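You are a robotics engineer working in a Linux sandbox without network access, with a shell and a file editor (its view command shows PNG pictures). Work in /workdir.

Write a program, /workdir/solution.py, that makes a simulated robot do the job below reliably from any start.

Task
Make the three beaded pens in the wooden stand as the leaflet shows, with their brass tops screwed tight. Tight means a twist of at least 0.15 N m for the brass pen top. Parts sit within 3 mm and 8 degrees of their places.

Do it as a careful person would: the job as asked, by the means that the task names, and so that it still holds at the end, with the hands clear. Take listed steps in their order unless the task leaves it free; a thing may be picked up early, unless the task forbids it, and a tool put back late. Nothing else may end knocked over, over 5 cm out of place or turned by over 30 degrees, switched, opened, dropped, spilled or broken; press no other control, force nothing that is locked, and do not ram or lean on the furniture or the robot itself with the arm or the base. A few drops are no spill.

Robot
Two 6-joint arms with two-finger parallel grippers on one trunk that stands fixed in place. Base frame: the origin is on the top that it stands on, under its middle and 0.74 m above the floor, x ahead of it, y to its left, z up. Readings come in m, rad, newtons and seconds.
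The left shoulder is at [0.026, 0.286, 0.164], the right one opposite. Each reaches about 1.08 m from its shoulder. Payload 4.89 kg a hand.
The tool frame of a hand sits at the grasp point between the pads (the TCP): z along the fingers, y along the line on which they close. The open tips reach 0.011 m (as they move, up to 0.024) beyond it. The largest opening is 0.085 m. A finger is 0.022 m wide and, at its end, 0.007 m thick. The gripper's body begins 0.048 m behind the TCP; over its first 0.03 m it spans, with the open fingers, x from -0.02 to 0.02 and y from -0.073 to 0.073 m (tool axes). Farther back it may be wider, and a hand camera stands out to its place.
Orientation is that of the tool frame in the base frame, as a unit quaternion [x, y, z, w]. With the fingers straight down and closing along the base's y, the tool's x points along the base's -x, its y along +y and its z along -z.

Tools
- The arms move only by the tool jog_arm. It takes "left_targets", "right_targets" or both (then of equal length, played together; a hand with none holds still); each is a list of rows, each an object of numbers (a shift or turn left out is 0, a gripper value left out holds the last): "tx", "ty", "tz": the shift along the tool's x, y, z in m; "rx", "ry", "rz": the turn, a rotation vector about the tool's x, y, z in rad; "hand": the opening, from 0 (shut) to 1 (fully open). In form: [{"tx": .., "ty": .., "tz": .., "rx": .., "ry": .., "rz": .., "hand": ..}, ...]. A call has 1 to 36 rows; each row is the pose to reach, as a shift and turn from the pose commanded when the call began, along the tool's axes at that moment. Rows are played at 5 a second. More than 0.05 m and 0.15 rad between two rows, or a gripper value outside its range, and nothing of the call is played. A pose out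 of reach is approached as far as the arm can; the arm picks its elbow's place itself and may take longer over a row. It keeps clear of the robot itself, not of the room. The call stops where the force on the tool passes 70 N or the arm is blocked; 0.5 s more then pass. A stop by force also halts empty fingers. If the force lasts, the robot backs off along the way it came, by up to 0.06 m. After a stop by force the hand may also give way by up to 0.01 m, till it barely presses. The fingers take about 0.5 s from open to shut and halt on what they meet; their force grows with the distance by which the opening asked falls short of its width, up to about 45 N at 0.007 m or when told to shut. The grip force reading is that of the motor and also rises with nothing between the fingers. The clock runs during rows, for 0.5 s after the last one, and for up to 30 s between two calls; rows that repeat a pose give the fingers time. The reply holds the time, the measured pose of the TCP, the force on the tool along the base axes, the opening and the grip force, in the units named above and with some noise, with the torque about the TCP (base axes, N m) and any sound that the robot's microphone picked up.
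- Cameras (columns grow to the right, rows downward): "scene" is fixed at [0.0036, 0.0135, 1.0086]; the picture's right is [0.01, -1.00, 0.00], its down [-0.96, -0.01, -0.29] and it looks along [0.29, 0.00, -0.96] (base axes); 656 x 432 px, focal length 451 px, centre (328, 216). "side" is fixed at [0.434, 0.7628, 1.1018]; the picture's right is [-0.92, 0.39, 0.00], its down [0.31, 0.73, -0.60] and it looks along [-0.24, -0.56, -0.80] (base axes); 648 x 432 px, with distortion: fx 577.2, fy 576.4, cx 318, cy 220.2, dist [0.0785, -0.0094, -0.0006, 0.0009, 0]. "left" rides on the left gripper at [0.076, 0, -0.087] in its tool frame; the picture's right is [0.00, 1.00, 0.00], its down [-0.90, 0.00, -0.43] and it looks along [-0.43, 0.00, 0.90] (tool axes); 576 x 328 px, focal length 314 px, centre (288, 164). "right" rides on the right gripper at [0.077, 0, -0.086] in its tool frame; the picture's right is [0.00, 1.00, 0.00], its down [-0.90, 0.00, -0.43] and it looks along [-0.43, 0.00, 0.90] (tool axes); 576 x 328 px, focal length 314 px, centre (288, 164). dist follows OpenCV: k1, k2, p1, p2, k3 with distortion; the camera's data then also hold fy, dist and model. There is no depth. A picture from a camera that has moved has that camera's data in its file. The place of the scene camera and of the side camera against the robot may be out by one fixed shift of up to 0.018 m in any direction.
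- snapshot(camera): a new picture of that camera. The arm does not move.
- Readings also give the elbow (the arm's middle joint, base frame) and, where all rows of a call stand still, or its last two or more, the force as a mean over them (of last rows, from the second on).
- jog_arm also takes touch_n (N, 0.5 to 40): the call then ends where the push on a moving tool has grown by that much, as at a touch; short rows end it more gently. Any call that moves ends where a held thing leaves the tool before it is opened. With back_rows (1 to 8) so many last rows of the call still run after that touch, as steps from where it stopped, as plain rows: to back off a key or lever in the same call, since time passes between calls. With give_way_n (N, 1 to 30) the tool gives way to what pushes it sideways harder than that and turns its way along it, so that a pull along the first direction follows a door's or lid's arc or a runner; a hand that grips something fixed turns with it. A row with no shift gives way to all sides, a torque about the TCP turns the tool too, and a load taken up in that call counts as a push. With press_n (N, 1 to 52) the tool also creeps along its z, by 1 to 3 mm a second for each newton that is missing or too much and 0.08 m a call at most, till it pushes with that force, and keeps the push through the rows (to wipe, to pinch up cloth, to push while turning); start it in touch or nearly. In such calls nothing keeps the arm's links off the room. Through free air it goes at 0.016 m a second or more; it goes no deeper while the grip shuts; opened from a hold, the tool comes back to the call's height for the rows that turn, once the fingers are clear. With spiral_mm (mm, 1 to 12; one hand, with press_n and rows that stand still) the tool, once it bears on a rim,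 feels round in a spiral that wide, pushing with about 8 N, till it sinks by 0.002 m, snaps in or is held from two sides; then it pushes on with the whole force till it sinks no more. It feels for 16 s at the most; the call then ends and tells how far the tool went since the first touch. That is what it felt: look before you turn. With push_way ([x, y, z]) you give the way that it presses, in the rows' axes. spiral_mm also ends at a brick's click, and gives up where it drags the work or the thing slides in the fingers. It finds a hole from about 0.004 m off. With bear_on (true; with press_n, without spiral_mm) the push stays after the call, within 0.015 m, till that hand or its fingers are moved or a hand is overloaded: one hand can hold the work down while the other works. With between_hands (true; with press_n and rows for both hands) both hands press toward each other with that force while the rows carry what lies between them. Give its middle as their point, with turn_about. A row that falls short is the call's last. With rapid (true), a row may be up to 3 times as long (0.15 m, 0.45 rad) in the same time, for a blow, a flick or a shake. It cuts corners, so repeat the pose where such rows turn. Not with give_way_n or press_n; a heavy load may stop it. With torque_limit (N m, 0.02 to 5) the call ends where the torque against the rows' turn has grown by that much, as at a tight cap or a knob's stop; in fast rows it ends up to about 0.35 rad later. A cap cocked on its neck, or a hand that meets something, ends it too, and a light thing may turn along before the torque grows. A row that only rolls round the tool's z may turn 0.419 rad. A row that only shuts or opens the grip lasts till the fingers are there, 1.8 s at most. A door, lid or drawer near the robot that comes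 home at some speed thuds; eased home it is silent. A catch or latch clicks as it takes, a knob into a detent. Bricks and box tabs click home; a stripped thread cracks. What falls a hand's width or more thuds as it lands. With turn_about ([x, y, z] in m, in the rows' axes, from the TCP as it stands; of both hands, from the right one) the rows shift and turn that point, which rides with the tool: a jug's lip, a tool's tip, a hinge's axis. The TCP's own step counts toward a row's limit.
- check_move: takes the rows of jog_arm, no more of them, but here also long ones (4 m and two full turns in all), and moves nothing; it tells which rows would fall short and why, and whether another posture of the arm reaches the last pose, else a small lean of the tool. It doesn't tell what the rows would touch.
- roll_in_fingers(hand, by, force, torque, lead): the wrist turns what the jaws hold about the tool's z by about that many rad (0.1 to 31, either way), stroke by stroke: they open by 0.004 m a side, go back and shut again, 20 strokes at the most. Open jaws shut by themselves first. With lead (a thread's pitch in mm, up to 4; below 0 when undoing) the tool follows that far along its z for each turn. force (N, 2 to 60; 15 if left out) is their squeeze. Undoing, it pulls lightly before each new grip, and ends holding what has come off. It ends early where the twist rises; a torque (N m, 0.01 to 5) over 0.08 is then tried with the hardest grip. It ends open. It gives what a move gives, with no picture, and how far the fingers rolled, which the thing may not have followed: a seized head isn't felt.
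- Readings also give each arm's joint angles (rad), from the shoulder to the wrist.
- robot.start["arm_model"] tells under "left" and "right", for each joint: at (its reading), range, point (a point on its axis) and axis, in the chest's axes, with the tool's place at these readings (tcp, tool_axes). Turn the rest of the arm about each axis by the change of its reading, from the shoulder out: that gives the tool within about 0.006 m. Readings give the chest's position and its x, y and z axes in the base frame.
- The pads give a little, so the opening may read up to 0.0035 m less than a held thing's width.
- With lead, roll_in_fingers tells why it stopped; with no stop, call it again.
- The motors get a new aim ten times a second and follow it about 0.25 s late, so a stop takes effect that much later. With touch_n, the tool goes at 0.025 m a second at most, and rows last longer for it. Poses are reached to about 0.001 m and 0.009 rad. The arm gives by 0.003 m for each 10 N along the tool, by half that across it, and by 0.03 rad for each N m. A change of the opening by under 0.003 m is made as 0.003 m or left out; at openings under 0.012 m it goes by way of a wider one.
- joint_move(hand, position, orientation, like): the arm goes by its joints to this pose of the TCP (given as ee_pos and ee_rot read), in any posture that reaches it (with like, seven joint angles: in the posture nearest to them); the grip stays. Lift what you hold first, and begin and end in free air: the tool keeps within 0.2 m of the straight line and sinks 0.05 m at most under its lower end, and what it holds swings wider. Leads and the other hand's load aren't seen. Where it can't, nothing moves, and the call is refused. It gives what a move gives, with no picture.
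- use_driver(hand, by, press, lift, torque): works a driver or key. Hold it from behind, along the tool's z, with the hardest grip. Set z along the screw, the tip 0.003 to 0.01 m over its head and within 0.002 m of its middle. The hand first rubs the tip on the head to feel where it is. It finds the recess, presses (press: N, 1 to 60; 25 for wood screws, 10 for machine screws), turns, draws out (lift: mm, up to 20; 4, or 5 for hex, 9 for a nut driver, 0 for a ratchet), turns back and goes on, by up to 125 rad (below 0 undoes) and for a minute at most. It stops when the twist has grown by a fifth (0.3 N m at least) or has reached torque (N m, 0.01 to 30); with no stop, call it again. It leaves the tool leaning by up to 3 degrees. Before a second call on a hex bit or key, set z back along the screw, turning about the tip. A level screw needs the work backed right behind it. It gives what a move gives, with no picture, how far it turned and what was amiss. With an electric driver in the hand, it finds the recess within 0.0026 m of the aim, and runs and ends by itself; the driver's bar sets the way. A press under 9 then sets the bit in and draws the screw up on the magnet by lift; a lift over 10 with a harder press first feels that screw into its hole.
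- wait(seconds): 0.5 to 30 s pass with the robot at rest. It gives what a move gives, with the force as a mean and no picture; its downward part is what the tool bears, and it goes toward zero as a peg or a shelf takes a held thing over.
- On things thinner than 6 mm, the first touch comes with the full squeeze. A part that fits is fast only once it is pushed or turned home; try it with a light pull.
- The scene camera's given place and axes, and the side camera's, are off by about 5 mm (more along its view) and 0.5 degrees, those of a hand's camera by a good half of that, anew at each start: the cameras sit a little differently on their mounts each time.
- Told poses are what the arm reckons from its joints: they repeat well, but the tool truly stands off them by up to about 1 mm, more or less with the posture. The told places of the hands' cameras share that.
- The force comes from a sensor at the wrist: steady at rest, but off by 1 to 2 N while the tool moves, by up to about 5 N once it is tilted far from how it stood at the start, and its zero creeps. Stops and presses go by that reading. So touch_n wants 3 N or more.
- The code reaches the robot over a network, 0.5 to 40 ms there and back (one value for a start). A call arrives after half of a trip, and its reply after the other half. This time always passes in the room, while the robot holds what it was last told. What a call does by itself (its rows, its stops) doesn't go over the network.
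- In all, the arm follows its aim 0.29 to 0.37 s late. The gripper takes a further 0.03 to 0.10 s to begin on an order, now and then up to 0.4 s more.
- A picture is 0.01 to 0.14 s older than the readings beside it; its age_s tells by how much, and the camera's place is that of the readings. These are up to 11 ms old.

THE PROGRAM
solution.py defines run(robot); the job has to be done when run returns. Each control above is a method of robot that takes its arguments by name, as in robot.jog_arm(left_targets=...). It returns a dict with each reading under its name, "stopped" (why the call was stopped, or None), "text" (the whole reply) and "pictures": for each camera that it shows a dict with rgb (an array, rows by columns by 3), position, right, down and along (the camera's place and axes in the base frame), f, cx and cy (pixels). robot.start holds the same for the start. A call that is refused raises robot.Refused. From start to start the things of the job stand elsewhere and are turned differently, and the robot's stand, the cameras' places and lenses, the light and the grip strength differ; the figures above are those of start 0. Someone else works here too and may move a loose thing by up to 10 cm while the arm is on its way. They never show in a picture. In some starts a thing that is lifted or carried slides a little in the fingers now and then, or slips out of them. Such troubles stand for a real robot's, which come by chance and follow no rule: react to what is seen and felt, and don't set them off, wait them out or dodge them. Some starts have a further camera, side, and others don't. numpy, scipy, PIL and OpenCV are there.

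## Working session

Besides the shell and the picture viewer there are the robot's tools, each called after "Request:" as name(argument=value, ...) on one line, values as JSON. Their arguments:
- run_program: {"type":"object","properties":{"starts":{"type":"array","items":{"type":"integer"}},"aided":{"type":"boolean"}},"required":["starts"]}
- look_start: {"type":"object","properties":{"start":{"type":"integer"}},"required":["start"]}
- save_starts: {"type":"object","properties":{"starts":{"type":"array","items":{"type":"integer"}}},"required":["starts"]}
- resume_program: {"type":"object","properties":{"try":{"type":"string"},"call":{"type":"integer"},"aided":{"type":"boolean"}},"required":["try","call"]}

Start 0 reads:
time: 0.0
left_ee_pos: [0.537, 0.162, 0.3295]
left_ee_rot: [0.0, 1.0, 0.0, 0.0]
left_contact_force: [0.0, 0.0, 0.0]
left_torque: [0.0, 0.0, 0.0]
left_opening: 0.0853
left_finger_force: 0.2
left_joint angles: [0.246, 0.08, 0.0, 1.532, 1.613, 1.571, 0.246]
left_elbow: [0.0909, 0.405, 0.5881]
right_ee_pos: [0.5544, -0.2369, 0.302]
right_ee_rot: [0.0, 1.0, 0.0, 0.0]
right_contact_force: [0.0, 0.0, 0.0]
right_torque: [0.0, 0.0, 0.0]
right_opening: 0.0853
right_finger_force: 0.2
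right_joint angles: [0.098, 0.049, 0.0, 1.635, 1.684, 1.571, 0.098]
right_elbow: [0.08, -0.411, 0.5891]
chest position: [0.0, -0.0001, 0.1639]
chest axes: [[1.0, 0.0, 0.0], [0.0, 1.0, 0.0], [0.0, 0.0, 1.0]]
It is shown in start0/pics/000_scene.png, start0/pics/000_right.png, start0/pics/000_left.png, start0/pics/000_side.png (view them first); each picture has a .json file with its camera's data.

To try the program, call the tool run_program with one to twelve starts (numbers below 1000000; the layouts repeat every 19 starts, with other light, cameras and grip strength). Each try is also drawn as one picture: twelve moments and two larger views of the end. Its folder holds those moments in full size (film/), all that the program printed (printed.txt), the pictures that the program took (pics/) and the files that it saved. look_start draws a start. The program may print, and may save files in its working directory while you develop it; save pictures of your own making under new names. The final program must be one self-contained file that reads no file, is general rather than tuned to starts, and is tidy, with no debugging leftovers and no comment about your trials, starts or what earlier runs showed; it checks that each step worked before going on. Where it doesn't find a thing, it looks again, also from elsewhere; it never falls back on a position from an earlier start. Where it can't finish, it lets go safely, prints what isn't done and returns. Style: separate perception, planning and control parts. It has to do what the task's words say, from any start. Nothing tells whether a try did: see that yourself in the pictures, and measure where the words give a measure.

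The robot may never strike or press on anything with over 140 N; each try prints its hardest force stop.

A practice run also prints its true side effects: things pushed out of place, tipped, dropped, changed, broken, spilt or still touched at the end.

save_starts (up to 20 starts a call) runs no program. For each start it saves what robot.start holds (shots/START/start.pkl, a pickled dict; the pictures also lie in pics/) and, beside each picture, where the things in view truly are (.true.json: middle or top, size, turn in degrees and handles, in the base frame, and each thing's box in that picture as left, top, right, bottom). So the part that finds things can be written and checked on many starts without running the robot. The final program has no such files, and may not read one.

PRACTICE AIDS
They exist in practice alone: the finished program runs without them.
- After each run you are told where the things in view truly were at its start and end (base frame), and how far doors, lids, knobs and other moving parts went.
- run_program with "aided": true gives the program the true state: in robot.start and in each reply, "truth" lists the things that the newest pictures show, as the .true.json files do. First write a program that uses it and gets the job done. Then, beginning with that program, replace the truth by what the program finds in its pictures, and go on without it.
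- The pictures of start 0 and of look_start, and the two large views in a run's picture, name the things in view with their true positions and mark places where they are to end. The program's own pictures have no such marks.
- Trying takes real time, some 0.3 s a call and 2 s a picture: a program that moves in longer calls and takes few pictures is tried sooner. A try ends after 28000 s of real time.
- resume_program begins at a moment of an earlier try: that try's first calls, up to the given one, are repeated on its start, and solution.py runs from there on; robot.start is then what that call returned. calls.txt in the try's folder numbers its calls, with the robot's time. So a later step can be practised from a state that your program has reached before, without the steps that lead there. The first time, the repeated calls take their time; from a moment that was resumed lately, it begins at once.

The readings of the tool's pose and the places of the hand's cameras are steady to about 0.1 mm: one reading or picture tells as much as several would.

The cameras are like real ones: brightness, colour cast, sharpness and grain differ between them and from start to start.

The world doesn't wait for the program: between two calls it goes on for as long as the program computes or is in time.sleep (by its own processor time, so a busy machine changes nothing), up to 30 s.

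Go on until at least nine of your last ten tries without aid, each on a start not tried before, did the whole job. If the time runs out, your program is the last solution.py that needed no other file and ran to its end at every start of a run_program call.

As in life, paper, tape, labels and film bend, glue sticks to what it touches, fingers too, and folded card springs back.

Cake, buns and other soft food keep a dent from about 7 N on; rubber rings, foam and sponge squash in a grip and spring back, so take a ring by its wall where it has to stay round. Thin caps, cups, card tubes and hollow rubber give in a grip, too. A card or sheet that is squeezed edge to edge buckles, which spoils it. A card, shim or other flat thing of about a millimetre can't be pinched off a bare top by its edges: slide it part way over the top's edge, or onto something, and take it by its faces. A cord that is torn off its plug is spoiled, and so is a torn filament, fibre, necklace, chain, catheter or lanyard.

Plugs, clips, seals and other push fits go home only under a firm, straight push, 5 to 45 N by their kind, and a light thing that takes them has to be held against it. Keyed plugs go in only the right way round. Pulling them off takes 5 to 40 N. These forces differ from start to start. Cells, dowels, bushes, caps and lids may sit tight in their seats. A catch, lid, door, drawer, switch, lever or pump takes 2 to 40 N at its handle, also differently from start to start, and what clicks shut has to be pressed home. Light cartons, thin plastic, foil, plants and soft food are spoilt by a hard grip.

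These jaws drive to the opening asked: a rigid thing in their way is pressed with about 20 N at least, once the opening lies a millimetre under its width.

```bash
cd /workdir; ls -laR . | head -50; cat start0/pics/*.json
```

```text
.:
total 16
drwxr-xr-x  4 agent agent 4096 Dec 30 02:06 .
drwxr-xr-x 22 root  root  4096 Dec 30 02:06 ..
drwxr-xr-x  2 agent agent 4096 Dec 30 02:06 pics
drwxr-xr-x  3 agent agent 4096 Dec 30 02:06 start0

./pics:
total 8
drwxr-xr-x 2 agent agent 4096 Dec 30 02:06 .
drwxr-xr-x 4 agent agent 4096 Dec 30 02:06 ..

./start0:
total 12
drwxr-xr-x 3 agent agent 4096 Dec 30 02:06 .
drwxr-xr-x 4 agent agent 4096 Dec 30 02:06 ..
drwxr-xr-x 2 agent agent 4096 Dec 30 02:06 pics

./start0/pics:
total 1452
drwxr-xr-x 2 agent agent   4096 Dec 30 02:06 .
drwxr-xr-x 3 agent agent   4096 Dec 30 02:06 ..
-rw-r--r-- 1 agent agent    193 Jan  1  1970 000_left.json
-rw-r--r-- 1 agent agent 279538 Jan  1  1970 000_left.png
-rw-r--r-- 1 agent agent    196 Jan  1  1970 000_right.json
-rw-r--r-- 1 agent agent 284354 Jan  1  1970 000_right.png
-rw-r--r-- 1 agent agent    197 Jan  1  1970 000_scene.json
-rw-r--r-- 1 agent agent 468299 Jan  1  1970 000_scene.png
-rw-r--r-- 1 agent agent    276 Jan  1  1970 000_side.json
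-rw-r--r-- 1 agent agent 417857 Jan  1  1970 000_side.png
{"position": [0.4609, 0.1611, 0.416], "right": [-0.0012, 1.0, 0.0013], "down": [0.9024, 0.0006, 0.4307], "along": [0.4307, 0.0017, -0.9024], "f": 313.9, "cx": 288.0, "cy": 164.0, "age_s": 0.03}{"position": [0.4778, -0.2383, 0.389], "right": [-0.0003, 1.0, 0.0016], "down": [0.9023, -0.0004, 0.4309], "along": [0.4309, 0.0016, -0.9023], "f": 313.9, "cx": 288.0, "cy": 164.0, "age_s": 0.049}{"position": [0.0036, 0.0135, 1.0086], "right": [0.0146, -0.9999, 0.0], "down": [-0.9573, -0.014, -0.2886], "along": [0.2886, 0.0042, -0.9574], "f": 450.7, "cx": 328.0, "cy": 216.0, "age_s": 0.031}{"position": [0.434, 0.7628, 1.1018], "right": [-0.9206, 0.3905, 0.0], "down": [0.3111, 0.7334, -0.6045], "along": [-0.2361, -0.5565, -0.7966], "f": 577.2, "cx": 318.0, "cy": 220.2, "fy": 576.4, "dist": [0.0785, -0.0094, -0.0006, 0.0009, 0], "model": "radial", "age_s": 0.023}
```

View /workdir/start0/pics/000_scene.png

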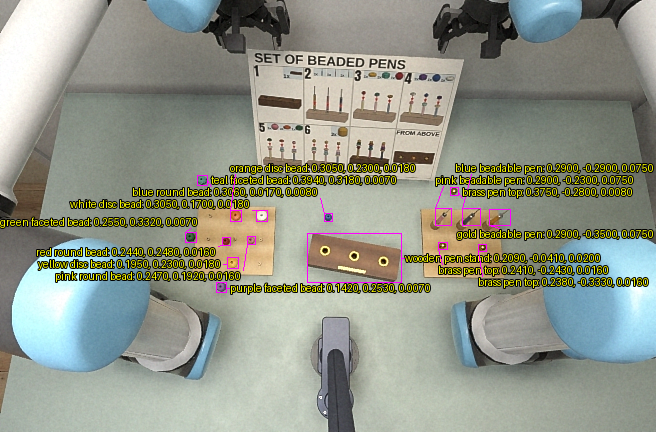

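View /workdir/start0/pics/000_right.png

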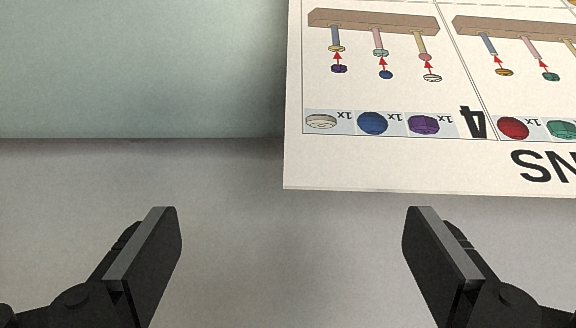

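View /workdir/start0/pics/000_left.png

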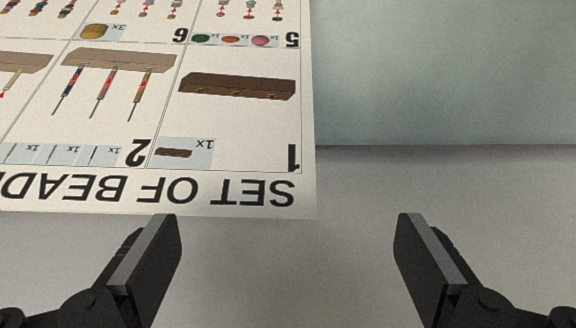

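View /workdir/start0/pics/000_side.png

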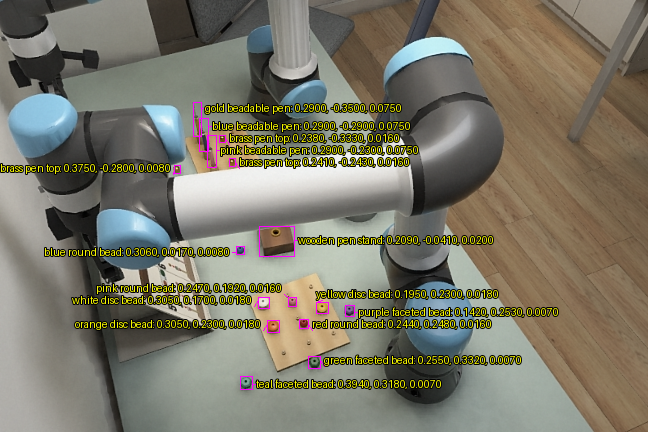

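Request:
save_starts(starts=[0,1,2,3,4,5,6,7,8,9,10,11,12,13,14,15,16,17,18])

```text
shots/0: start.pkl, pics/000_scene.true.json, pics/000_right.true.json, pics/000_left.true.json, pics/000_side.true.json
shots/1: start.pkl, pics/000_scene.true.json, pics/000_right.true.json, pics/000_left.true.json, pics/000_side.true.json
shots/2: start.pkl, pics/000_scene.true.json, pics/000_right.true.json, pics/000_left.true.json, pics/000_side.true.json
shots/3: start.pkl, pics/000_scene.true.json, pics/000_right.true.json, pics/000_left.true.json, pics/000_side.true.json
shots/4: start.pkl, pics/000_scene.true.json, pics/000_right.true.json, pics/000_left.true.json, pics/000_side.true.json
shots/5: start.pkl, pics/000_scene.true.json, pics/000_right.true.json, pics/000_left.true.json, pics/000_side.true.json
shots/6: start.pkl, pics/000_scene.true.json, pics/000_right.true.json, pics/000_left.true.json, pics/000_side.true.json
shots/7: start.pkl, pics/000_scene.true.json, pics/000_right.true.json, pics/000_left.true.json, pics/000_side.true.json
shots/8: start.pkl, pics/000_scene.true.json, pics/000_right.true.json, pics/000_left.true.json, pics/000_side.true.json
shots/9: start.pkl, pics/000_scene.true.json, pics/000_right.true.json, pics/000_left.true.json, pics/000_side.true.json
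shots/10: start.pkl, pics/000_scene.true.json, pics/000_right.true.json, pics/000_left.true.json, pics/000_side.true.json
shots/11: start.pkl, pics/000_scene.true.json, pics/000_right.true.json, pics/000_left.true.json, pics/000_side.true.json
shots/12: start.pkl, pics/000_scene.true.json, pics/000_right.true.json, pics/000_left.true.json, pics/000_side.true.json
shots/13: start.pkl, pics/000_scene.true.json, pics/000_right.true.json, pics/000_left.true.json, pics/000_side.true.json
shots/14: start.pkl, pics/000_scene.true.json, pics/000_right.true.json, pics/000_left.true.json, pics/000_side.true.json
shots/15: start.pkl, pics/000_scene.true.json, pics/000_right.true.json, pics/000_left.true.json, pics/000_side.true.json
shots/16: start.pkl, pics/000_scene.true.json, pics/000_right.true.json, pics/000_left.true.json, pics/000_side.true.json
shots/17: start.pkl, pics/000_scene.true.json, pics/000_right.true.json, pics/000_left.true.json, pics/000_side.true.json
shots/18: start.pkl, pics/000_scene.true.json, pics/000_right.true.json, pics/000_left.true.json, pics/000_side.true.json
```

```bash
cd /workdir; ls -R shots | head -40; nproc; free -g; python3 -c "import cv2, scipy, numpy, sys; print(cv2.__version__, scipy.__version__, numpy.__version__, sys.version)"; pip list 2>/dev/null
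```

```text
shots:
0
1
10
11
12
13
14
15
16
17
18
2
3
4
5
6
7
8
9

shots/0:
pics
start.pkl

shots/0/pics:
000_left.json
000_left.png
000_left.true.json
000_right.json
000_right.png
000_right.true.json
000_scene.json
000_scene.png
000_scene.true.json
000_side.json
000_side.png
000_side.true.json

shots/1:
2
               total        used        free      shared  buff/cache   available
Mem:               3           0           3           0           0           3
Swap:              0           0           0
4.12.0 1.16.1 2.3.5 3.13.15 (main, Aug  5 2026, 12:25:43) [GCC 15.3.0]
```

```bash
cd /workdir; cat shots/0/pics/000_scene.true.json; echo; cat shots/0/pics/000_left.true.json; echo; python3 -c "
import pickle
d=pickle.load(open('shots/0/start.pkl','rb'))
for k,v in d.items():
    if k=='pictures':
        for c,p in v.items(): print(c,{a:(b if a!='rgb' else b.shape) for a,b in p.items()})
    else: print(k,':',v)
"
```

```text
{"time_s": 0.0, "things": [{"name": "wooden pen stand", "centre": [0.209, -0.041, 0.02], "size": [0.2, 0.07, 0.04], "yaw": -100.0, "tilt": 0, "foot_top_z": [0.0, 0.04], "box": [307, 233, 401, 282]}, {"name": "red round bead", "centre": [0.244, 0.248, 0.016], "size": [0.018, 0.017, 0.016], "yaw": 38.0, "tilt": 0, "foot_top_z": [0.008, 0.024], "box": [222, 237, 230, 245]}, {"name": "white disc bead", "centre": [0.305, 0.17, 0.018], "size": [0.024, 0.023, 0.01], "yaw": -90.0, "tilt": 0, "foot_top_z": [0.013, 0.023], "box": [256, 210, 267, 221]}, {"name": "green faceted bead", "centre": [0.255, 0.332, 0.007], "size": [0.023, 0.02, 0.014], "yaw": 65.0, "tilt": 0, "foot_top_z": [0.0, 0.014], "box": [185, 232, 196, 242]}, {"name": "gold beadable pen", "centre": [0.29, -0.35, 0.075], "size": [0.01, 0.01, 0.135], "yaw": -90.0, "tilt": 0, "foot_top_z":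 [0.008, 0.143], "box": [489, 209, 510, 225]}, {"name": "teal faceted bead", "centre": [0.394, 0.318, 0.007], "size": [0.023, 0.02, 0.014], "yaw": -153.0, "tilt": 0, "foot_top_z": [0.0, 0.014], "box": [197, 175, 207, 185]}, {"name": "blue round bead", "centre": [0.306, 0.017, 0.008], "size": [0.018, 0.017, 0.016], "yaw": -170.0, "tilt": 0, "foot_top_z": [0.0, 0.016], "box": [324, 213, 332, 221]}, {"name": "orange disc bead", "centre": [0.305, 0.23, 0.018], "size": [0.024, 0.023, 0.01], "yaw": -90.0, "tilt": 0, "foot_top_z": [0.013, 0.023], "box": [230, 210, 241, 221]}, {"name": "pink beadable pen", "centre": [0.29, -0.23, 0.075], "size": [0.01, 0.01, 0.135], "yaw": -90.0, "tilt": 0, "foot_top_z": [0.008, 0.143], "box": [435, 208, 451, 225]}, {"name": "yellow disc bead", "centre": [0.195, 0.23, 0.018], "size": [0.024, 0.023, 0.01], "yaw": -90.0, "tilt": 0, "foot_top_z": [0.013, 0.023], "box": [227, 257, 238, 268]}, {"name": "purple faceted bead", "centre": [0.142, 0.253, 0.007], "size": [0.023, 0.02, 0.014], "yaw": 156.0, "tilt": 0, "foot_top_z": [0.0, 0.014], "box": [216, 282, 226, 292]}, {"name": "pink round bead", "centre": [0.247, 0.192, 0.016], "size": [0.018, 0.017, 0.016], "yaw": -170.0, "tilt": 0, "foot_top_z": [0.008, 0.024], "box": [247, 236, 255, 244]}, {"name": "blue beadable pen", "centre": [0.29, -0.29, 0.075], "size": [0.01, 0.01, 0.135], "yaw": -90.0, "tilt": 0, "foot_top_z": [0.008, 0.143], "box": [462, 208, 480, 225]}, {"name": "brass pen top", "centre": [0.375, -0.28, 0.008], "size": [0.016, 0.016, 0.016], "yaw": 44.0, "tilt": 0, "foot_top_z": [0.0, 0.017], "box": [450, 187, 458, 195]}, {"name": "brass pen top", "centre": [0.241, -0.243, 0.016], "size": [0.016, 0.016, 0.016], "yaw": -9.0, "tilt": 0, "foot_top_z": [0.008, 0.025], "box": [438, 242, 447, 249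]}, {"name": "brass pen top", "centre": [0.238, -0.333, 0.016], "size": [0.016, 0.016, 0.016], "yaw": 167.0, "tilt": 0, "foot_top_z": [0.008, 0.025], "box": [478, 244, 486, 251]}]}
{"time_s": 0.0, "things": [{"name": "wooden pen stand", "centre": [0.209, -0.041, 0.02], "size": [0.2, 0.07, 0.04], "yaw": -100.0, "tilt": 0, "foot_top_z": [0.0, 0.04]}, {"name": "red round bead", "centre": [0.244, 0.248, 0.016], "size": [0.018, 0.017, 0.016], "yaw": 38.0, "tilt": 0, "foot_top_z": [0.008, 0.024]}, {"name": "white disc bead", "centre": [0.305, 0.17, 0.018], "size": [0.024, 0.023, 0.01], "yaw": -90.0, "tilt": 0, "foot_top_z": [0.013, 0.023]}, {"name": "green faceted bead", "centre": [0.255, 0.332, 0.007], "size": [0.023, 0.02, 0.014], "yaw": 65.0, "tilt": 0, "foot_top_z": [0.0, 0.014]}, {"name": "gold beadable pen", "centre": [0.29, -0.35, 0.075], "size": [0.01, 0.01, 0.135], "yaw": -90.0, "tilt": 0, "foot_top_z": [0.008, 0.143]}, {"name": "teal faceted bead", "centre": [0.394, 0.318, 0.007], "size": [0.023, 0.02, 0.014], "yaw": -153.0, "tilt": 0, "foot_top_z": [0.0, 0.014]}, {"name": "blue round bead", "centre": [0.306, 0.017, 0.008], "size": [0.018, 0.017, 0.016], "yaw": -170.0, "tilt": 0, "foot_top_z": [0.0, 0.016]}, {"name": "orange disc bead", "centre": [0.305, 0.23, 0.018], "size": [0.024, 0.023, 0.01], "yaw": -90.0, "tilt": 0, "foot_top_z": [0.013, 0.023]}, {"name": "pink beadable pen", "centre": [0.29, -0.23, 0.075], "size": [0.01, 0.01, 0.135], "yaw": -90.0, "tilt": 0, "foot_top_z": [0.008, 0.143]}, {"name": "yellow disc bead", "centre": [0.195, 0.23, 0.018], "size": [0.024, 0.023, 0.01], "yaw": -90.0, "tilt": 0, "foot_top_z": [0.013, 0.023]}, {"name": "purple faceted bead", "centre": [0.142, 0.253, 0.007], "size": [0.023, 0.02, 0.014], "yaw": 156.0, "tilt": 0, "foot_top_z":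 [0.0, 0.014]}, {"name": "pink round bead", "centre": [0.247, 0.192, 0.016], "size": [0.018, 0.017, 0.016], "yaw": -170.0, "tilt": 0, "foot_top_z": [0.008, 0.024]}, {"name": "blue beadable pen", "centre": [0.29, -0.29, 0.075], "size": [0.01, 0.01, 0.135], "yaw": -90.0, "tilt": 0, "foot_top_z": [0.008, 0.143]}, {"name": "brass pen top", "centre": [0.375, -0.28, 0.008], "size": [0.016, 0.016, 0.016], "yaw": 44.0, "tilt": 0, "foot_top_z": [0.0, 0.017]}, {"name": "brass pen top", "centre": [0.241, -0.243, 0.016], "size": [0.016, 0.016, 0.016], "yaw": -9.0, "tilt": 0, "foot_top_z": [0.008, 0.025]}, {"name": "brass pen top", "centre": [0.238, -0.333, 0.016], "size": [0.016, 0.016, 0.016], "yaw": 167.0, "tilt": 0, "foot_top_z": [0.008, 0.025]}]}
stopped : None
text : time: 0.0
left_ee_pos: [0.537, 0.162, 0.3295]
left_ee_rot: [0.0, 1.0, 0.0, 0.0]
left_contact_force: [0.0, 0.0, 0.0]
left_torque: [0.0, 0.0, 0.0]
left_opening: 0.0853
left_finger_force: 0.2
left_joint angles: [0.246, 0.08, 0.0, 1.532, 1.613, 1.571, 0.246]
left_elbow: [0.0909, 0.405, 0.5881]
right_ee_pos: [0.5544, -0.2369, 0.302]
right_ee_rot: [0.0, 1.0, 0.0, 0.0]
right_contact_force: [0.0, 0.0, 0.0]
right_torque: [0.0, 0.0, 0.0]
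right_opening: 0.0853
right_finger_force: 0.2
right_joint angles: [0.098, 0.049, 0.0, 1.635, 1.684, 1.571, 0.098]
right_elbow: [0.08, -0.411, 0.5891]
chest position: [0.0, -0.0001, 0.1639]
chest axes: [[1.0, 0.0, 0.0], [0.0, 1.0, 0.0], [0.0, 0.0, 1.0]]
time : 0.0
left_ee_pos : [0.537, 0.162, 0.3295]
left_ee_rot : [0.0, 1.0, 0.0, 0.0]
left_contact_force : [0.0, 0.0, 0.0]
left_torque : [0.0, 0.0, 0.0]
left_opening : 0.0853
left_finger_force : 0.2
left_joint angles : [0.246, 0.08, 0.0, 1.532, 1.613, 1.571, 0.246]
left_elbow : [0.0909, 0.405, 0.5881]
right_ee_pos : [0.5544, -0.2369, 0.302]
right_ee_rot : [0.0, 1.0, 0.0, 0.0]
right_contact_force : [0.0, 0.0, 0.0]
right_torque : [0.0, 0.0, 0.0]
right_opening : 0.0853
right_finger_force : 0.2
right_joint angles : [0.098, 0.049, 0.0, 1.635, 1.684, 1.571, 0.098]
right_elbow : [0.08, -0.411, 0.5891]
chest position : [0.0, -0.0001, 0.1639]
chest axes : [[1.0, 0.0, 0.0], [0.0, 1.0, 0.0], [0.0, 0.0, 1.0]]
scene {'position': array([0.0036, 0.0135, 1.0086]), 'right': array([ 0.0146, -0.9999,  0.    ]), 'down': array([-0.9573, -0.014 , -0.2886]), 'along': array([ 0.2886,  0.0042, -0.9574]), 'f': 450.7, 'cx': 328.0, 'cy': 216.0, 'age_s': 0.031, 'rgb': (432, 656, 3)}
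right {'position': array([ 0.4778, -0.2383,  0.389 ]), 'right': array([-3.0e-04,  1.0e+00,  1.6e-03]), 'down': array([ 9.023e-01, -4.000e-04,  4.309e-01]), 'along': array([ 0.4309,  0.0016, -0.9023]), 'f': 313.9, 'cx': 288.0, 'cy': 164.0, 'age_s': 0.049, 'rgb': (328, 576, 3)}
left {'position': array([0.4609, 0.1611, 0.416 ]), 'right': array([-0.0012,  1.    ,  0.0013]), 'down': array([9.024e-01, 6.000e-04, 4.307e-01]), 'along': array([ 0.4307,  0.0017, -0.9024]), 'f': 313.9, 'cx': 288.0, 'cy': 164.0, 'age_s': 0.03, 'rgb': (328, 576, 3)}
side {'position': array([0.434 , 0.7628, 1.1018]), 'right': array([-0.9206,  0.3905,  0.    ]), 'down': array([ 0.3111,  0.7334, -0.6045]), 'along': array([-0.2361, -0.5565, -0.7966]), 'f': 577.2, 'cx': 318.0, 'cy': 220.2, 'fy': 576.4, 'dist': array([ 0.0785, -0.0094, -0.0006,  0.0009,  0.    ]), 'model': 'radial', 'age_s': 0.023, 'rgb': (432, 648, 3)}
arm_model : {'left': {'at': [0.24609, 0.07994, 0.0, 1.53205, 1.61251, 1.57045, 0.24627], 'range': [[-2.96706, 2.96706], [-1.65806, 1.95477], [0.0, 0.0], [0.03491, 2.86234], [-1.15192, 4.76475], [-2.96706, 2.96706], [-3.05433, 3.05433]], 'point': [[0.06, 0.42, 0.0], [0.0264, 0.2862, 0.0], [0.0264, 0.2862, 0.0], [0.0912, 0.4049, 0.4237], [0.4711, 0.3095, 0.4075], [0.4401, 0.1863, 0.4075], [0.5372, 0.1619, 0.3075]], 'axis': [[0.0, 0.0, -1.0], [0.2437, 0.9699, 0.0], [0.0, 0.0, 0.0], [0.2437, 0.9699, 0.0], [-0.2437, -0.9699, 0.0], [0.9699, -0.2437, 0.0004], [-0.0004, 0.0004, 1.0]], 'slides': [False, False, False, False, False, False, False], 'tcp': [0.5372, 0.1619, 0.1655], 'tool_axes': [[-1.0, -0.0001, -0.0004], [-0.0001, 1.0, -0.0004], [0.0004, -0.0004, -1.0]]}, 'right': {'at': [0.09756, 0.04852, 0.0, 1.63607, 1.68494, 1.5708, 0.09826], 'range': [[-2.96706, 2.96706], [-1.65806, 1.95477], [0.0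, 0.0], [0.03491, 2.86234], [-1.15192, 4.76475], [-2.96706, 2.96706], [-3.05433, 3.05433]], 'point': [[0.06, -0.42, 0.0], [0.0466, -0.2827, 0.0], [0.0466, -0.2827, 0.0], [0.0799, -0.411, 0.4245], [0.4675, -0.3731, 0.38], [0.4551, -0.2467, 0.38], [0.5547, -0.2369, 0.2801]], 'axis': [[0.0, 0.0, 1.0], [-0.0975, 0.9952, 0.0], [0.0, 0.0, 0.0], [-0.0975, 0.9952, 0.0], [0.0975, -0.9952, 0.0], [-0.9952, -0.0975, -0.0004], [0.0003, 0.0001, -1.0]], 'slides': [False, False, False, False, False, False, False], 'tcp': [0.5547, -0.2369, 0.138], 'tool_axes': [[-1.0, 0.0007, -0.0003], [0.0007, 1.0, 0.0001], [0.0003, 0.0001, -1.0]]}}
```

```bash
cd /workdir; mkdir -p tmp; python3 -c "
import cv2, numpy as np
for g in range(0,19,4):
    ims=[cv2.imread(f'shots/{i}/pics/000_scene.png') for i in range(g,min(g+4,19))]
    ims=[cv2.resize(i,(656,432)) for i in ims]
    while len(ims)<4: ims.append(ims[0]*0)
    cv2.imwrite(f'tmp/g{g}.png',np.vstack([np.hstack(ims[:2]),np.hstack(ims[2:])]))
"
```

```text
(no output)
```

View /workdir/tmp/g0.png

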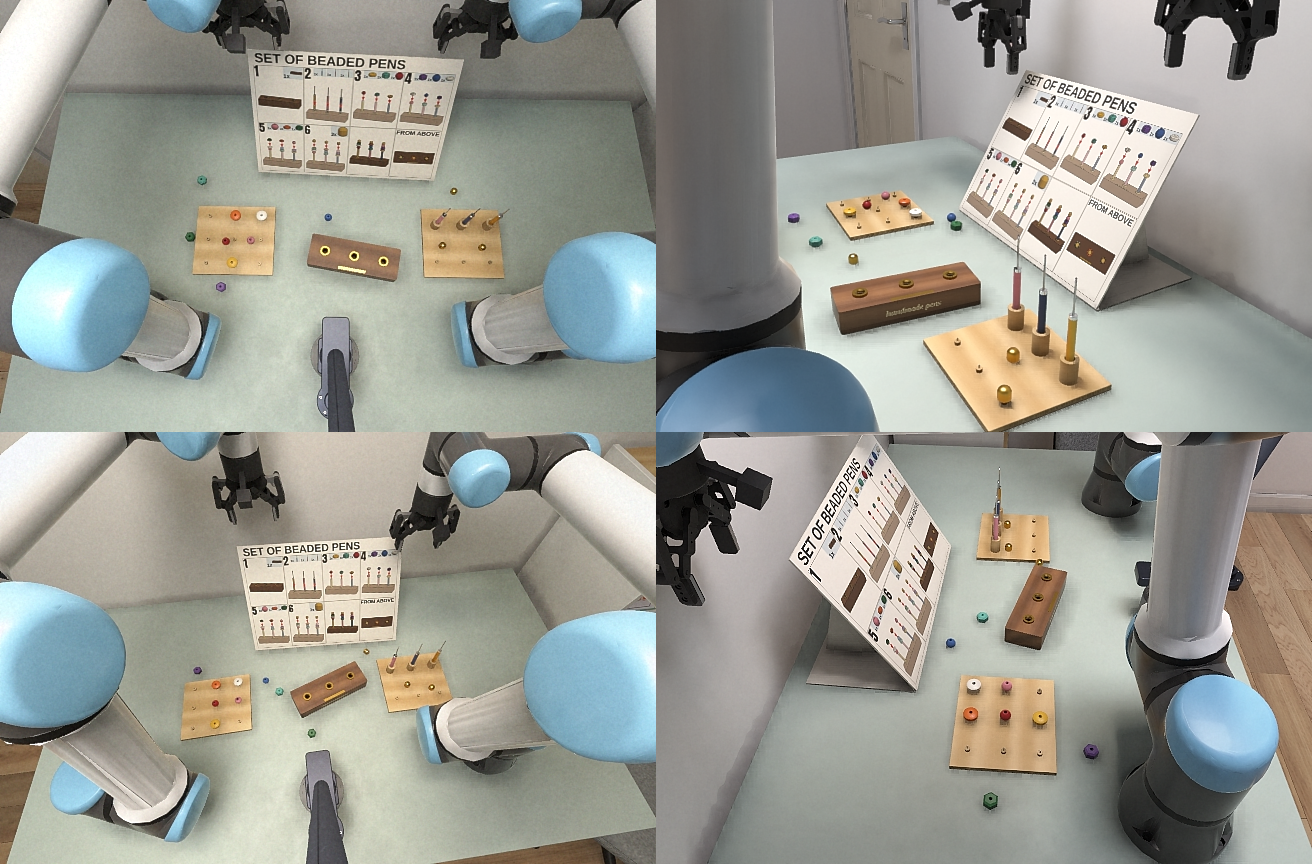

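View /workdir/tmp/g4.png

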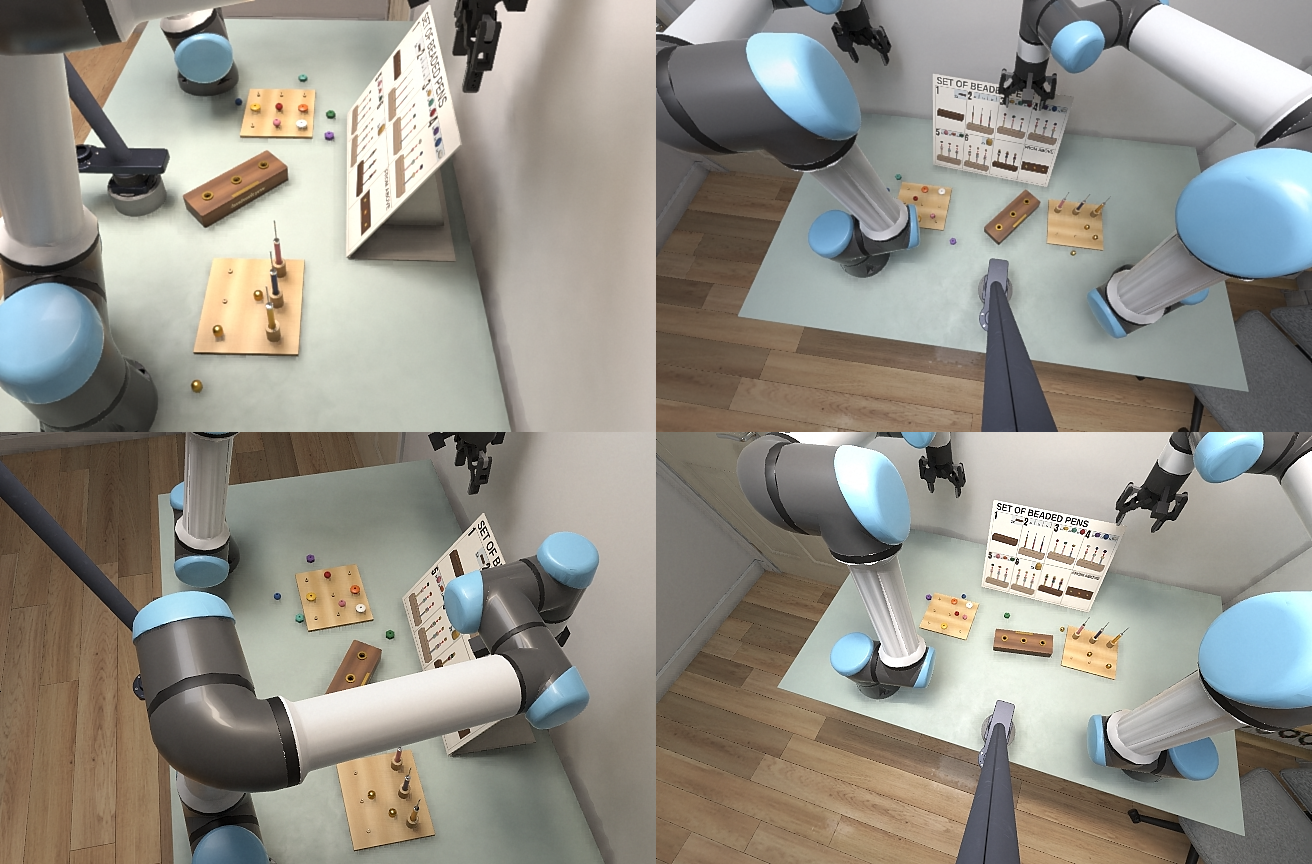

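```bash
cd /workdir; python3 -c "
import json,pickle
for i in range(19):
    d=pickle.load(open(f'shots/{i}/start.pkl','rb'))
    print('==',i,list(d['pictures']), d['left_ee_pos'],d['right_ee_pos'],d['chest position'], d['pictures']['scene']['position'],d['pictures']['scene']['f'],d['pictures']['scene']['rgb'].shape,d['pictures']['left']['f'],d['pictures']['left']['rgb'].shape)
    t=json.load(open(f'shots/{i}/pics/000_scene.true.json'))['things']
    if i<5:
      for x in sorted(t,key=lambda x:x['name'].split()[-1]+x['name'].split()[-2]): print('   ',x['name'],x['centre'],x['size'],x['yaw'],x['tilt'],x['foot_top_z'])
"
```

```text
== 0 ['scene', 'right', 'left', 'side'] [0.537, 0.162, 0.3295] [0.5544, -0.2369, 0.302] [0.0, -0.0001, 0.1639] [0.0036 0.0135 1.0086] 450.7 (432, 656, 3) 313.9 (328, 576, 3)
    white disc bead [0.305, 0.17, 0.018] [0.024, 0.023, 0.01] -90.0 0 [0.013, 0.023]
    orange disc bead [0.305, 0.23, 0.018] [0.024, 0.023, 0.01] -90.0 0 [0.013, 0.023]
    yellow disc bead [0.195, 0.23, 0.018] [0.024, 0.023, 0.01] -90.0 0 [0.013, 0.023]
    green faceted bead [0.255, 0.332, 0.007] [0.023, 0.02, 0.014] 65.0 0 [0.0, 0.014]
    teal faceted bead [0.394, 0.318, 0.007] [0.023, 0.02, 0.014] -153.0 0 [0.0, 0.014]
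    purple faceted bead [0.142, 0.253, 0.007] [0.023, 0.02, 0.014] 156.0 0 [0.0, 0.014]
    red round bead [0.244, 0.248, 0.016] [0.018, 0.017, 0.016] 38.0 0 [0.008, 0.024]
    blue round bead [0.306, 0.017, 0.008] [0.018, 0.017, 0.016] -170.0 0 [0.0, 0.016]
    pink round bead [0.247, 0.192, 0.016] [0.018, 0.017, 0.016] -170.0 0 [0.008, 0.024]
    gold beadable pen [0.29, -0.35, 0.075] [0.01, 0.01, 0.135] -90.0 0 [0.008, 0.143]
    pink beadable pen [0.29, -0.23, 0.075] [0.01, 0.01, 0.135] -90.0 0 [0.008, 0.143]
    blue beadable pen [0.29, -0.29, 0.075] [0.01, 0.01, 0.135] -90.0 0 [0.008, 0.143]
    wooden pen stand [0.209, -0.041, 0.02] [0.2, 0.07, 0.04] -100.0 0 [0.0, 0.04]
    brass pen top [0.375, -0.28, 0.008] [0.016, 0.016, 0.016] 44.0 0 [0.0, 0.017]
    brass pen top [0.241, -0.243, 0.016] [0.016, 0.016, 0.016] -9.0 0 [0.008, 0.025]
    brass pen top [0.238, -0.333, 0.016] [0.016, 0.016, 0.016] 167.0 0 [0.008, 0.025]
== 1 ['scene', 'right', 'left', 'side'] [0.605, 0.3083, 0.2742] [0.5746, -0.2109, 0.3495] [0.0, -0.0002, 0.1641] [ 0.0608 -0.6884  0.4463] 575.3 (432, 656, 3) 313.9 (328, 576, 3)
    white disc bead [0.405, 0.27, 0.018] [0.024, 0.023, 0.01] -90.0 0 [0.013, 0.023]
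    orange disc bead [0.405, 0.33, 0.018] [0.024, 0.023, 0.01] -90.0 0 [0.013, 0.023]
    yellow disc bead [0.295, 0.33, 0.018] [0.024, 0.023, 0.01] -90.0 0 [0.013, 0.023]
    green faceted bead [0.458, 0.201, 0.007] [0.023, 0.02, 0.014] -158.0 0 [0.0, 0.014]
    teal faceted bead [0.212, 0.25, 0.007] [0.023, 0.02, 0.014] 17.0 0 [0.0, 0.014]
    purple faceted bead [0.198, 0.372, 0.007] [0.023, 0.02, 0.014] -19.0 0 [0.0, 0.014]
    red round bead [0.335, 0.352, 0.016] [0.018, 0.017, 0.016] 142.0 0 [0.008, 0.024]
    blue round bead [0.465, 0.238, 0.008] [0.018, 0.017, 0.016] -167.0 0 [0.0, 0.016]
    pink round bead [0.384, 0.384, 0.016] [0.018, 0.017, 0.016] 18.0 0 [0.008, 0.024]
    gold beadable pen [0.39, -0.25, 0.075] [0.01, 0.01, 0.135] -90.0 0 [0.008, 0.143]
    pink beadable pen [0.39, -0.13, 0.075] [0.01, 0.01, 0.135] -90.0 0 [0.008, 0.143]
    blue beadable pen [0.39, -0.19, 0.075] [0.01, 0.01, 0.135] -90.0 0 [0.008, 0.143]
    wooden pen stand [0.283, -0.008, 0.02] [0.2, 0.07, 0.04] -4.0 0 [0.0, 0.04]
    brass pen top [0.252, 0.157, 0.008] [0.016, 0.016, 0.016] 107.0 0 [0.0, 0.017]
    brass pen top [0.351, -0.19, 0.016] [0.016, 0.016, 0.016] 110.0 0 [0.008, 0.025]
    brass pen top [0.305, -0.25, 0.021] [0.016, 0.016, 0.016] 90.0 0 [0.013, 0.03]
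== 2 ['scene', 'right', 'left', 'side'] [0.5549, 0.0807, 0.3483] [0.4782, -0.2936, 0.2919] [0.0, -0.0001, 0.164] [-0.0837 -0.0102  0.8286] 317.5 (432, 656, 3) 313.9 (328, 576, 3)
    white disc bead [0.306, 0.195, 0.018] [0.024, 0.023, 0.01] -89.0 0 [0.013, 0.023]
    orange disc bead [0.305, 0.255, 0.018] [0.024, 0.023, 0.01] -89.0 0 [0.013, 0.023]
    yellow disc bead [0.195, 0.253, 0.018] [0.024, 0.023, 0.01] -89.0 0 [0.013, 0.023]
    green faceted bead [0.141, 0.009, 0.007] [0.023, 0.02, 0.014] -54.0 0 [0.0, 0.014]
    teal faceted bead [0.267, 0.085, 0.007] [0.023, 0.02, 0.014] -111.0 0 [0.0, 0.014]
    purple faceted bead [0.362, 0.313, 0.007] [0.023, 0.02, 0.014] -128.0 0 [0.0, 0.014]
    red round bead [0.25, 0.254, 0.021] [0.018, 0.017, 0.016] -89.0 0 [0.013, 0.029]
    blue round bead [0.305, 0.121, 0.008] [0.018, 0.017, 0.016] 41.0 0 [0.0, 0.016]
    pink round bead [0.251, 0.194, 0.021] [0.018, 0.017, 0.016] -89.0 0 [0.013, 0.029]
    gold beadable pen [0.29, -0.35, 0.075] [0.01, 0.01, 0.135] -90.0 0 [0.008, 0.143]
    pink beadable pen [0.29, -0.23, 0.075] [0.01, 0.01, 0.135] -90.0 0 [0.008, 0.143]
    blue beadable pen [0.29, -0.29, 0.075] [0.01, 0.01, 0.135] -90.0 0 [0.008, 0.143]
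    wooden pen stand [0.252, -0.051, 0.02] [0.2, 0.07, 0.04] -70.0 0 [0.0, 0.04]
    brass pen top [0.358, -0.176, 0.008] [0.016, 0.016, 0.016] 124.0 87 [-0.003, 0.019]
    brass pen top [0.238, -0.266, 0.016] [0.016, 0.016, 0.016] 107.0 0 [0.008, 0.025]
    brass pen top [0.221, -0.33, 0.016] [0.016, 0.016, 0.016] -129.0 0 [0.008, 0.025]
== 3 ['scene', 'right', 'left', 'side'] [0.6332, 0.3378, 0.334] [0.5369, -0.1631, 0.3413] [-0.0001, -0.0001, 0.1641] [0.2998 0.7731 0.6989] 519.5 (432, 656, 3) 313.9 (328, 576, 3)
    white disc bead [0.355, 0.22, 0.018] [0.024, 0.023, 0.01] -90.0 0 [0.013, 0.023]
    orange disc bead [0.355, 0.28, 0.018] [0.024, 0.023, 0.01] -90.0 0 [0.013, 0.023]
    yellow disc bead [0.245, 0.28, 0.018] [0.024, 0.023, 0.01] -90.0 0 [0.013, 0.023]
    green faceted bead [0.315, 0.421, 0.007] [0.023, 0.02, 0.014] 120.0 0 [0.0, 0.014]
    teal faceted bead [0.353, 0.041, 0.007] [0.023, 0.02, 0.014] -95.0 0 [0.0, 0.014]
    purple faceted bead [0.167, 0.329, 0.007] [0.023, 0.02, 0.014] -42.0 0 [0.0, 0.014]
    red round bead [0.3, 0.28, 0.021] [0.018, 0.017, 0.016] -90.0 0 [0.013, 0.029]
    blue round bead [0.406, 0.115, 0.008] [0.018, 0.017, 0.016] -11.0 0 [0.0, 0.016]
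    pink round bead [0.3, 0.22, 0.021] [0.018, 0.017, 0.016] -90.0 0 [0.013, 0.029]
    gold beadable pen [0.34, -0.3, 0.075] [0.01, 0.01, 0.135] -90.0 0 [0.008, 0.143]
    pink beadable pen [0.34, -0.18, 0.075] [0.01, 0.01, 0.135] -90.0 0 [0.008, 0.143]
    blue beadable pen [0.34, -0.24, 0.075] [0.01, 0.01, 0.135] -90.0 0 [0.008, 0.143]
    wooden pen stand [0.249, 0.01, 0.02] [0.2, 0.07, 0.04] -106.0 0 [0.0, 0.04]
    brass pen top [0.243, -0.138, 0.008] [0.016, 0.016, 0.016] -13.0 87 [-0.003, 0.019]
    brass pen top [0.311, -0.181, 0.016] [0.016, 0.016, 0.016] 41.0 0 [0.008, 0.025]
    brass pen top [0.317, -0.272, 0.016] [0.016, 0.016, 0.016] -61.0 0 [0.008, 0.025]
== 4 ['scene', 'right', 'left', 'side'] [0.4692, 0.3965, 0.3586] [0.5567, -0.0714, 0.3442] [-0.0, 0.0, 0.1641] [ 0.3709 -0.693   0.7144] 512.1 (432, 656, 3) 313.9 (328, 576, 3)
    white disc bead [0.305, 0.22, 0.018] [0.024, 0.023, 0.01] -90.0 0 [0.013, 0.023]
    orange disc bead [0.305, 0.28, 0.018] [0.024, 0.023, 0.01] -90.0 0 [0.013, 0.023]
    yellow disc bead [0.195, 0.28, 0.018] [0.024, 0.023, 0.01] -90.0 0 [0.013, 0.023]
    green faceted bead [0.369, 0.271, 0.007] [0.023, 0.02, 0.014] -159.0 0 [0.0, 0.014]
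    teal faceted bead [0.297, 0.42, 0.007] [0.023, 0.02, 0.014] 146.0 0 [0.0, 0.014]
    purple faceted bead [0.367, 0.193, 0.007] [0.023, 0.02, 0.014] -111.0 0 [0.0, 0.014]
    red round bead [0.25, 0.28, 0.021] [0.018, 0.017, 0.016] -90.0 0 [0.013, 0.029]
    blue round bead [0.151, 0.314, 0.009] [0.018, 0.017, 0.016] 107.0 114 [-0.005, 0.022]
    pink round bead [0.25, 0.22, 0.021] [0.018, 0.017, 0.016] -90.0 0 [0.013, 0.029]
    gold beadable pen [0.29, -0.3, 0.075] [0.01, 0.01, 0.135] -90.0 0 [0.008, 0.143]
    pink beadable pen [0.29, -0.18, 0.075] [0.01, 0.01, 0.135] -90.0 0 [0.008, 0.143]
    blue beadable pen [0.29, -0.24, 0.075] [0.01, 0.01, 0.135] -90.0 0 [0.008, 0.143]
    wooden pen stand [0.191, 0.016, 0.02] [0.2, 0.07, 0.04] 43.0 0 [0.0, 0.04]
    brass pen top [0.186, -0.383, 0.008] [0.016, 0.016, 0.016] -92.0 0 [0.0, 0.017]
    brass pen top [0.259, -0.231, 0.016] [0.016, 0.016, 0.016] -69.0 0 [0.008, 0.025]
    brass pen top [0.205, -0.3, 0.021] [0.016, 0.016, 0.016] 90.0 0 [0.013, 0.03]
== 5 ['scene', 'right', 'left', 'side'] [0.5819, 0.4506, 0.2811] [0.474, -0.0152, 0.273] [0.0002, 0.0001, 0.1641] [-0.0942  0.0083  0.8199] 262.1 (432, 656, 3) 313.9 (328, 576, 3)
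== 6 ['scene', 'right', 'left', 'side'] [0.6435, 0.2653, 0.3056] [0.5697, -0.2162, 0.3019] [0.0001, 0.0, 0.164] [ 0.167  -0.6626  1.1529] 593.5 (432, 656, 3) 313.9 (328, 576, 3)
== 7 ['scene', 'right', 'left', 'side'] [0.6716, 0.3791, 0.2528] [0.5859, -0.2135, 0.3314] [-0.0001, 0.0001, 0.164] [-0.0942  0.0195  0.8216] 254.7 (432, 656, 3) 313.9 (328, 576, 3)
== 8 ['scene', 'right', 'left', 'side'] [0.5099, 0.2342, 0.3581] [0.5264, -0.1946, 0.3003] [-0.0, -0.0001, 0.164] [ 0.079  -0.6804  0.6576] 593.5 (432, 656, 3) 313.9 (328, 576, 3)
== 9 ['scene', 'right', 'left', 'side'] [0.512, 0.3266, 0.2657] [0.5504, -0.1105, 0.3482] [0.0, -0.0002, 0.1639] [ 0.0828 -0.7402  0.6621] 543.8 (432, 656, 3) 313.9 (328, 576, 3)
== 10 ['scene', 'right', 'left', 'side'] [0.6066, 0.4536, 0.329] [0.5492, -0.1126, 0.3428] [0.0001, 0.0001, 0.1639] [ 0.5345 -0.6459  0.738 ] 593.5 (432, 656, 3) 313.9 (328, 576, 3)
== 11 ['scene', 'right', 'left', 'side'] [0.5195, 0.2129, 0.2618] [0.5041, -0.2469, 0.2534] [0.0001, 0.0, 0.164] [0.0418 0.6599 0.6277] 593.5 (432, 656, 3) 313.9 (328, 576, 3)
== 12 ['scene', 'right', 'left', 'side'] [0.5583, 0.0586, 0.2864] [0.4753, -0.2977, 0.2621] [0.0, 0.0, 0.1641] [ 0.1205 -0.7555  0.6008] 499.6 (432, 656, 3) 313.9 (328, 576, 3)
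== 13 ['scene', 'right', 'left', 'side'] [0.6078, 0.2949, 0.2525] [0.5311, -0.1804, 0.3282] [-0.0, -0.0, 0.164] [ 0.2765 -0.6724  0.7006] 593.5 (432, 656, 3) 313.9 (328, 576, 3)
== 14 ['scene', 'right', 'left', 'side'] [0.4412, 0.4017, 0.3356] [0.5595, -0.0391, 0.2725] [-0.0001, -0.0, 0.1639] [0.4593 1.1777 0.8081] 593.5 (432, 656, 3) 313.9 (328, 576, 3)
== 15 ['scene', 'right', 'left', 'side'] [0.592, 0.0831, 0.2983] [0.449, -0.3995, 0.2927] [-0.0, 0.0001, 0.1642] [0.143  0.766  0.4696] 496.4 (432, 656, 3) 313.9 (328, 576, 3)
== 16 ['scene', 'right', 'left', 'side'] [0.4751, 0.2988, 0.2688] [0.5424, -0.1437, 0.2603] [0.0001, -0.0001, 0.1638] [-0.0956 -0.0066  0.8188] 276.8 (432, 656, 3) 313.9 (328, 576, 3)
== 17 ['scene', 'right', 'left', 'side'] [0.6002, 0.219, 0.2817] [0.5978, -0.2753, 0.3464] [-0.0, 0.0001, 0.164] [0.0433 0.7668 0.669 ] 593.5 (432, 656, 3) 313.9 (328, 576, 3)
== 18 ['scene', 'right', 'left', 'side'] [0.5481, 0.1191, 0.3251] [0.4954, -0.2634, 0.3011] [0.0, 0.0002, 0.164] [ 0.0805 -0.7114  0.6738] 541.7 (432, 656, 3) 313.9 (328, 576, 3)
```

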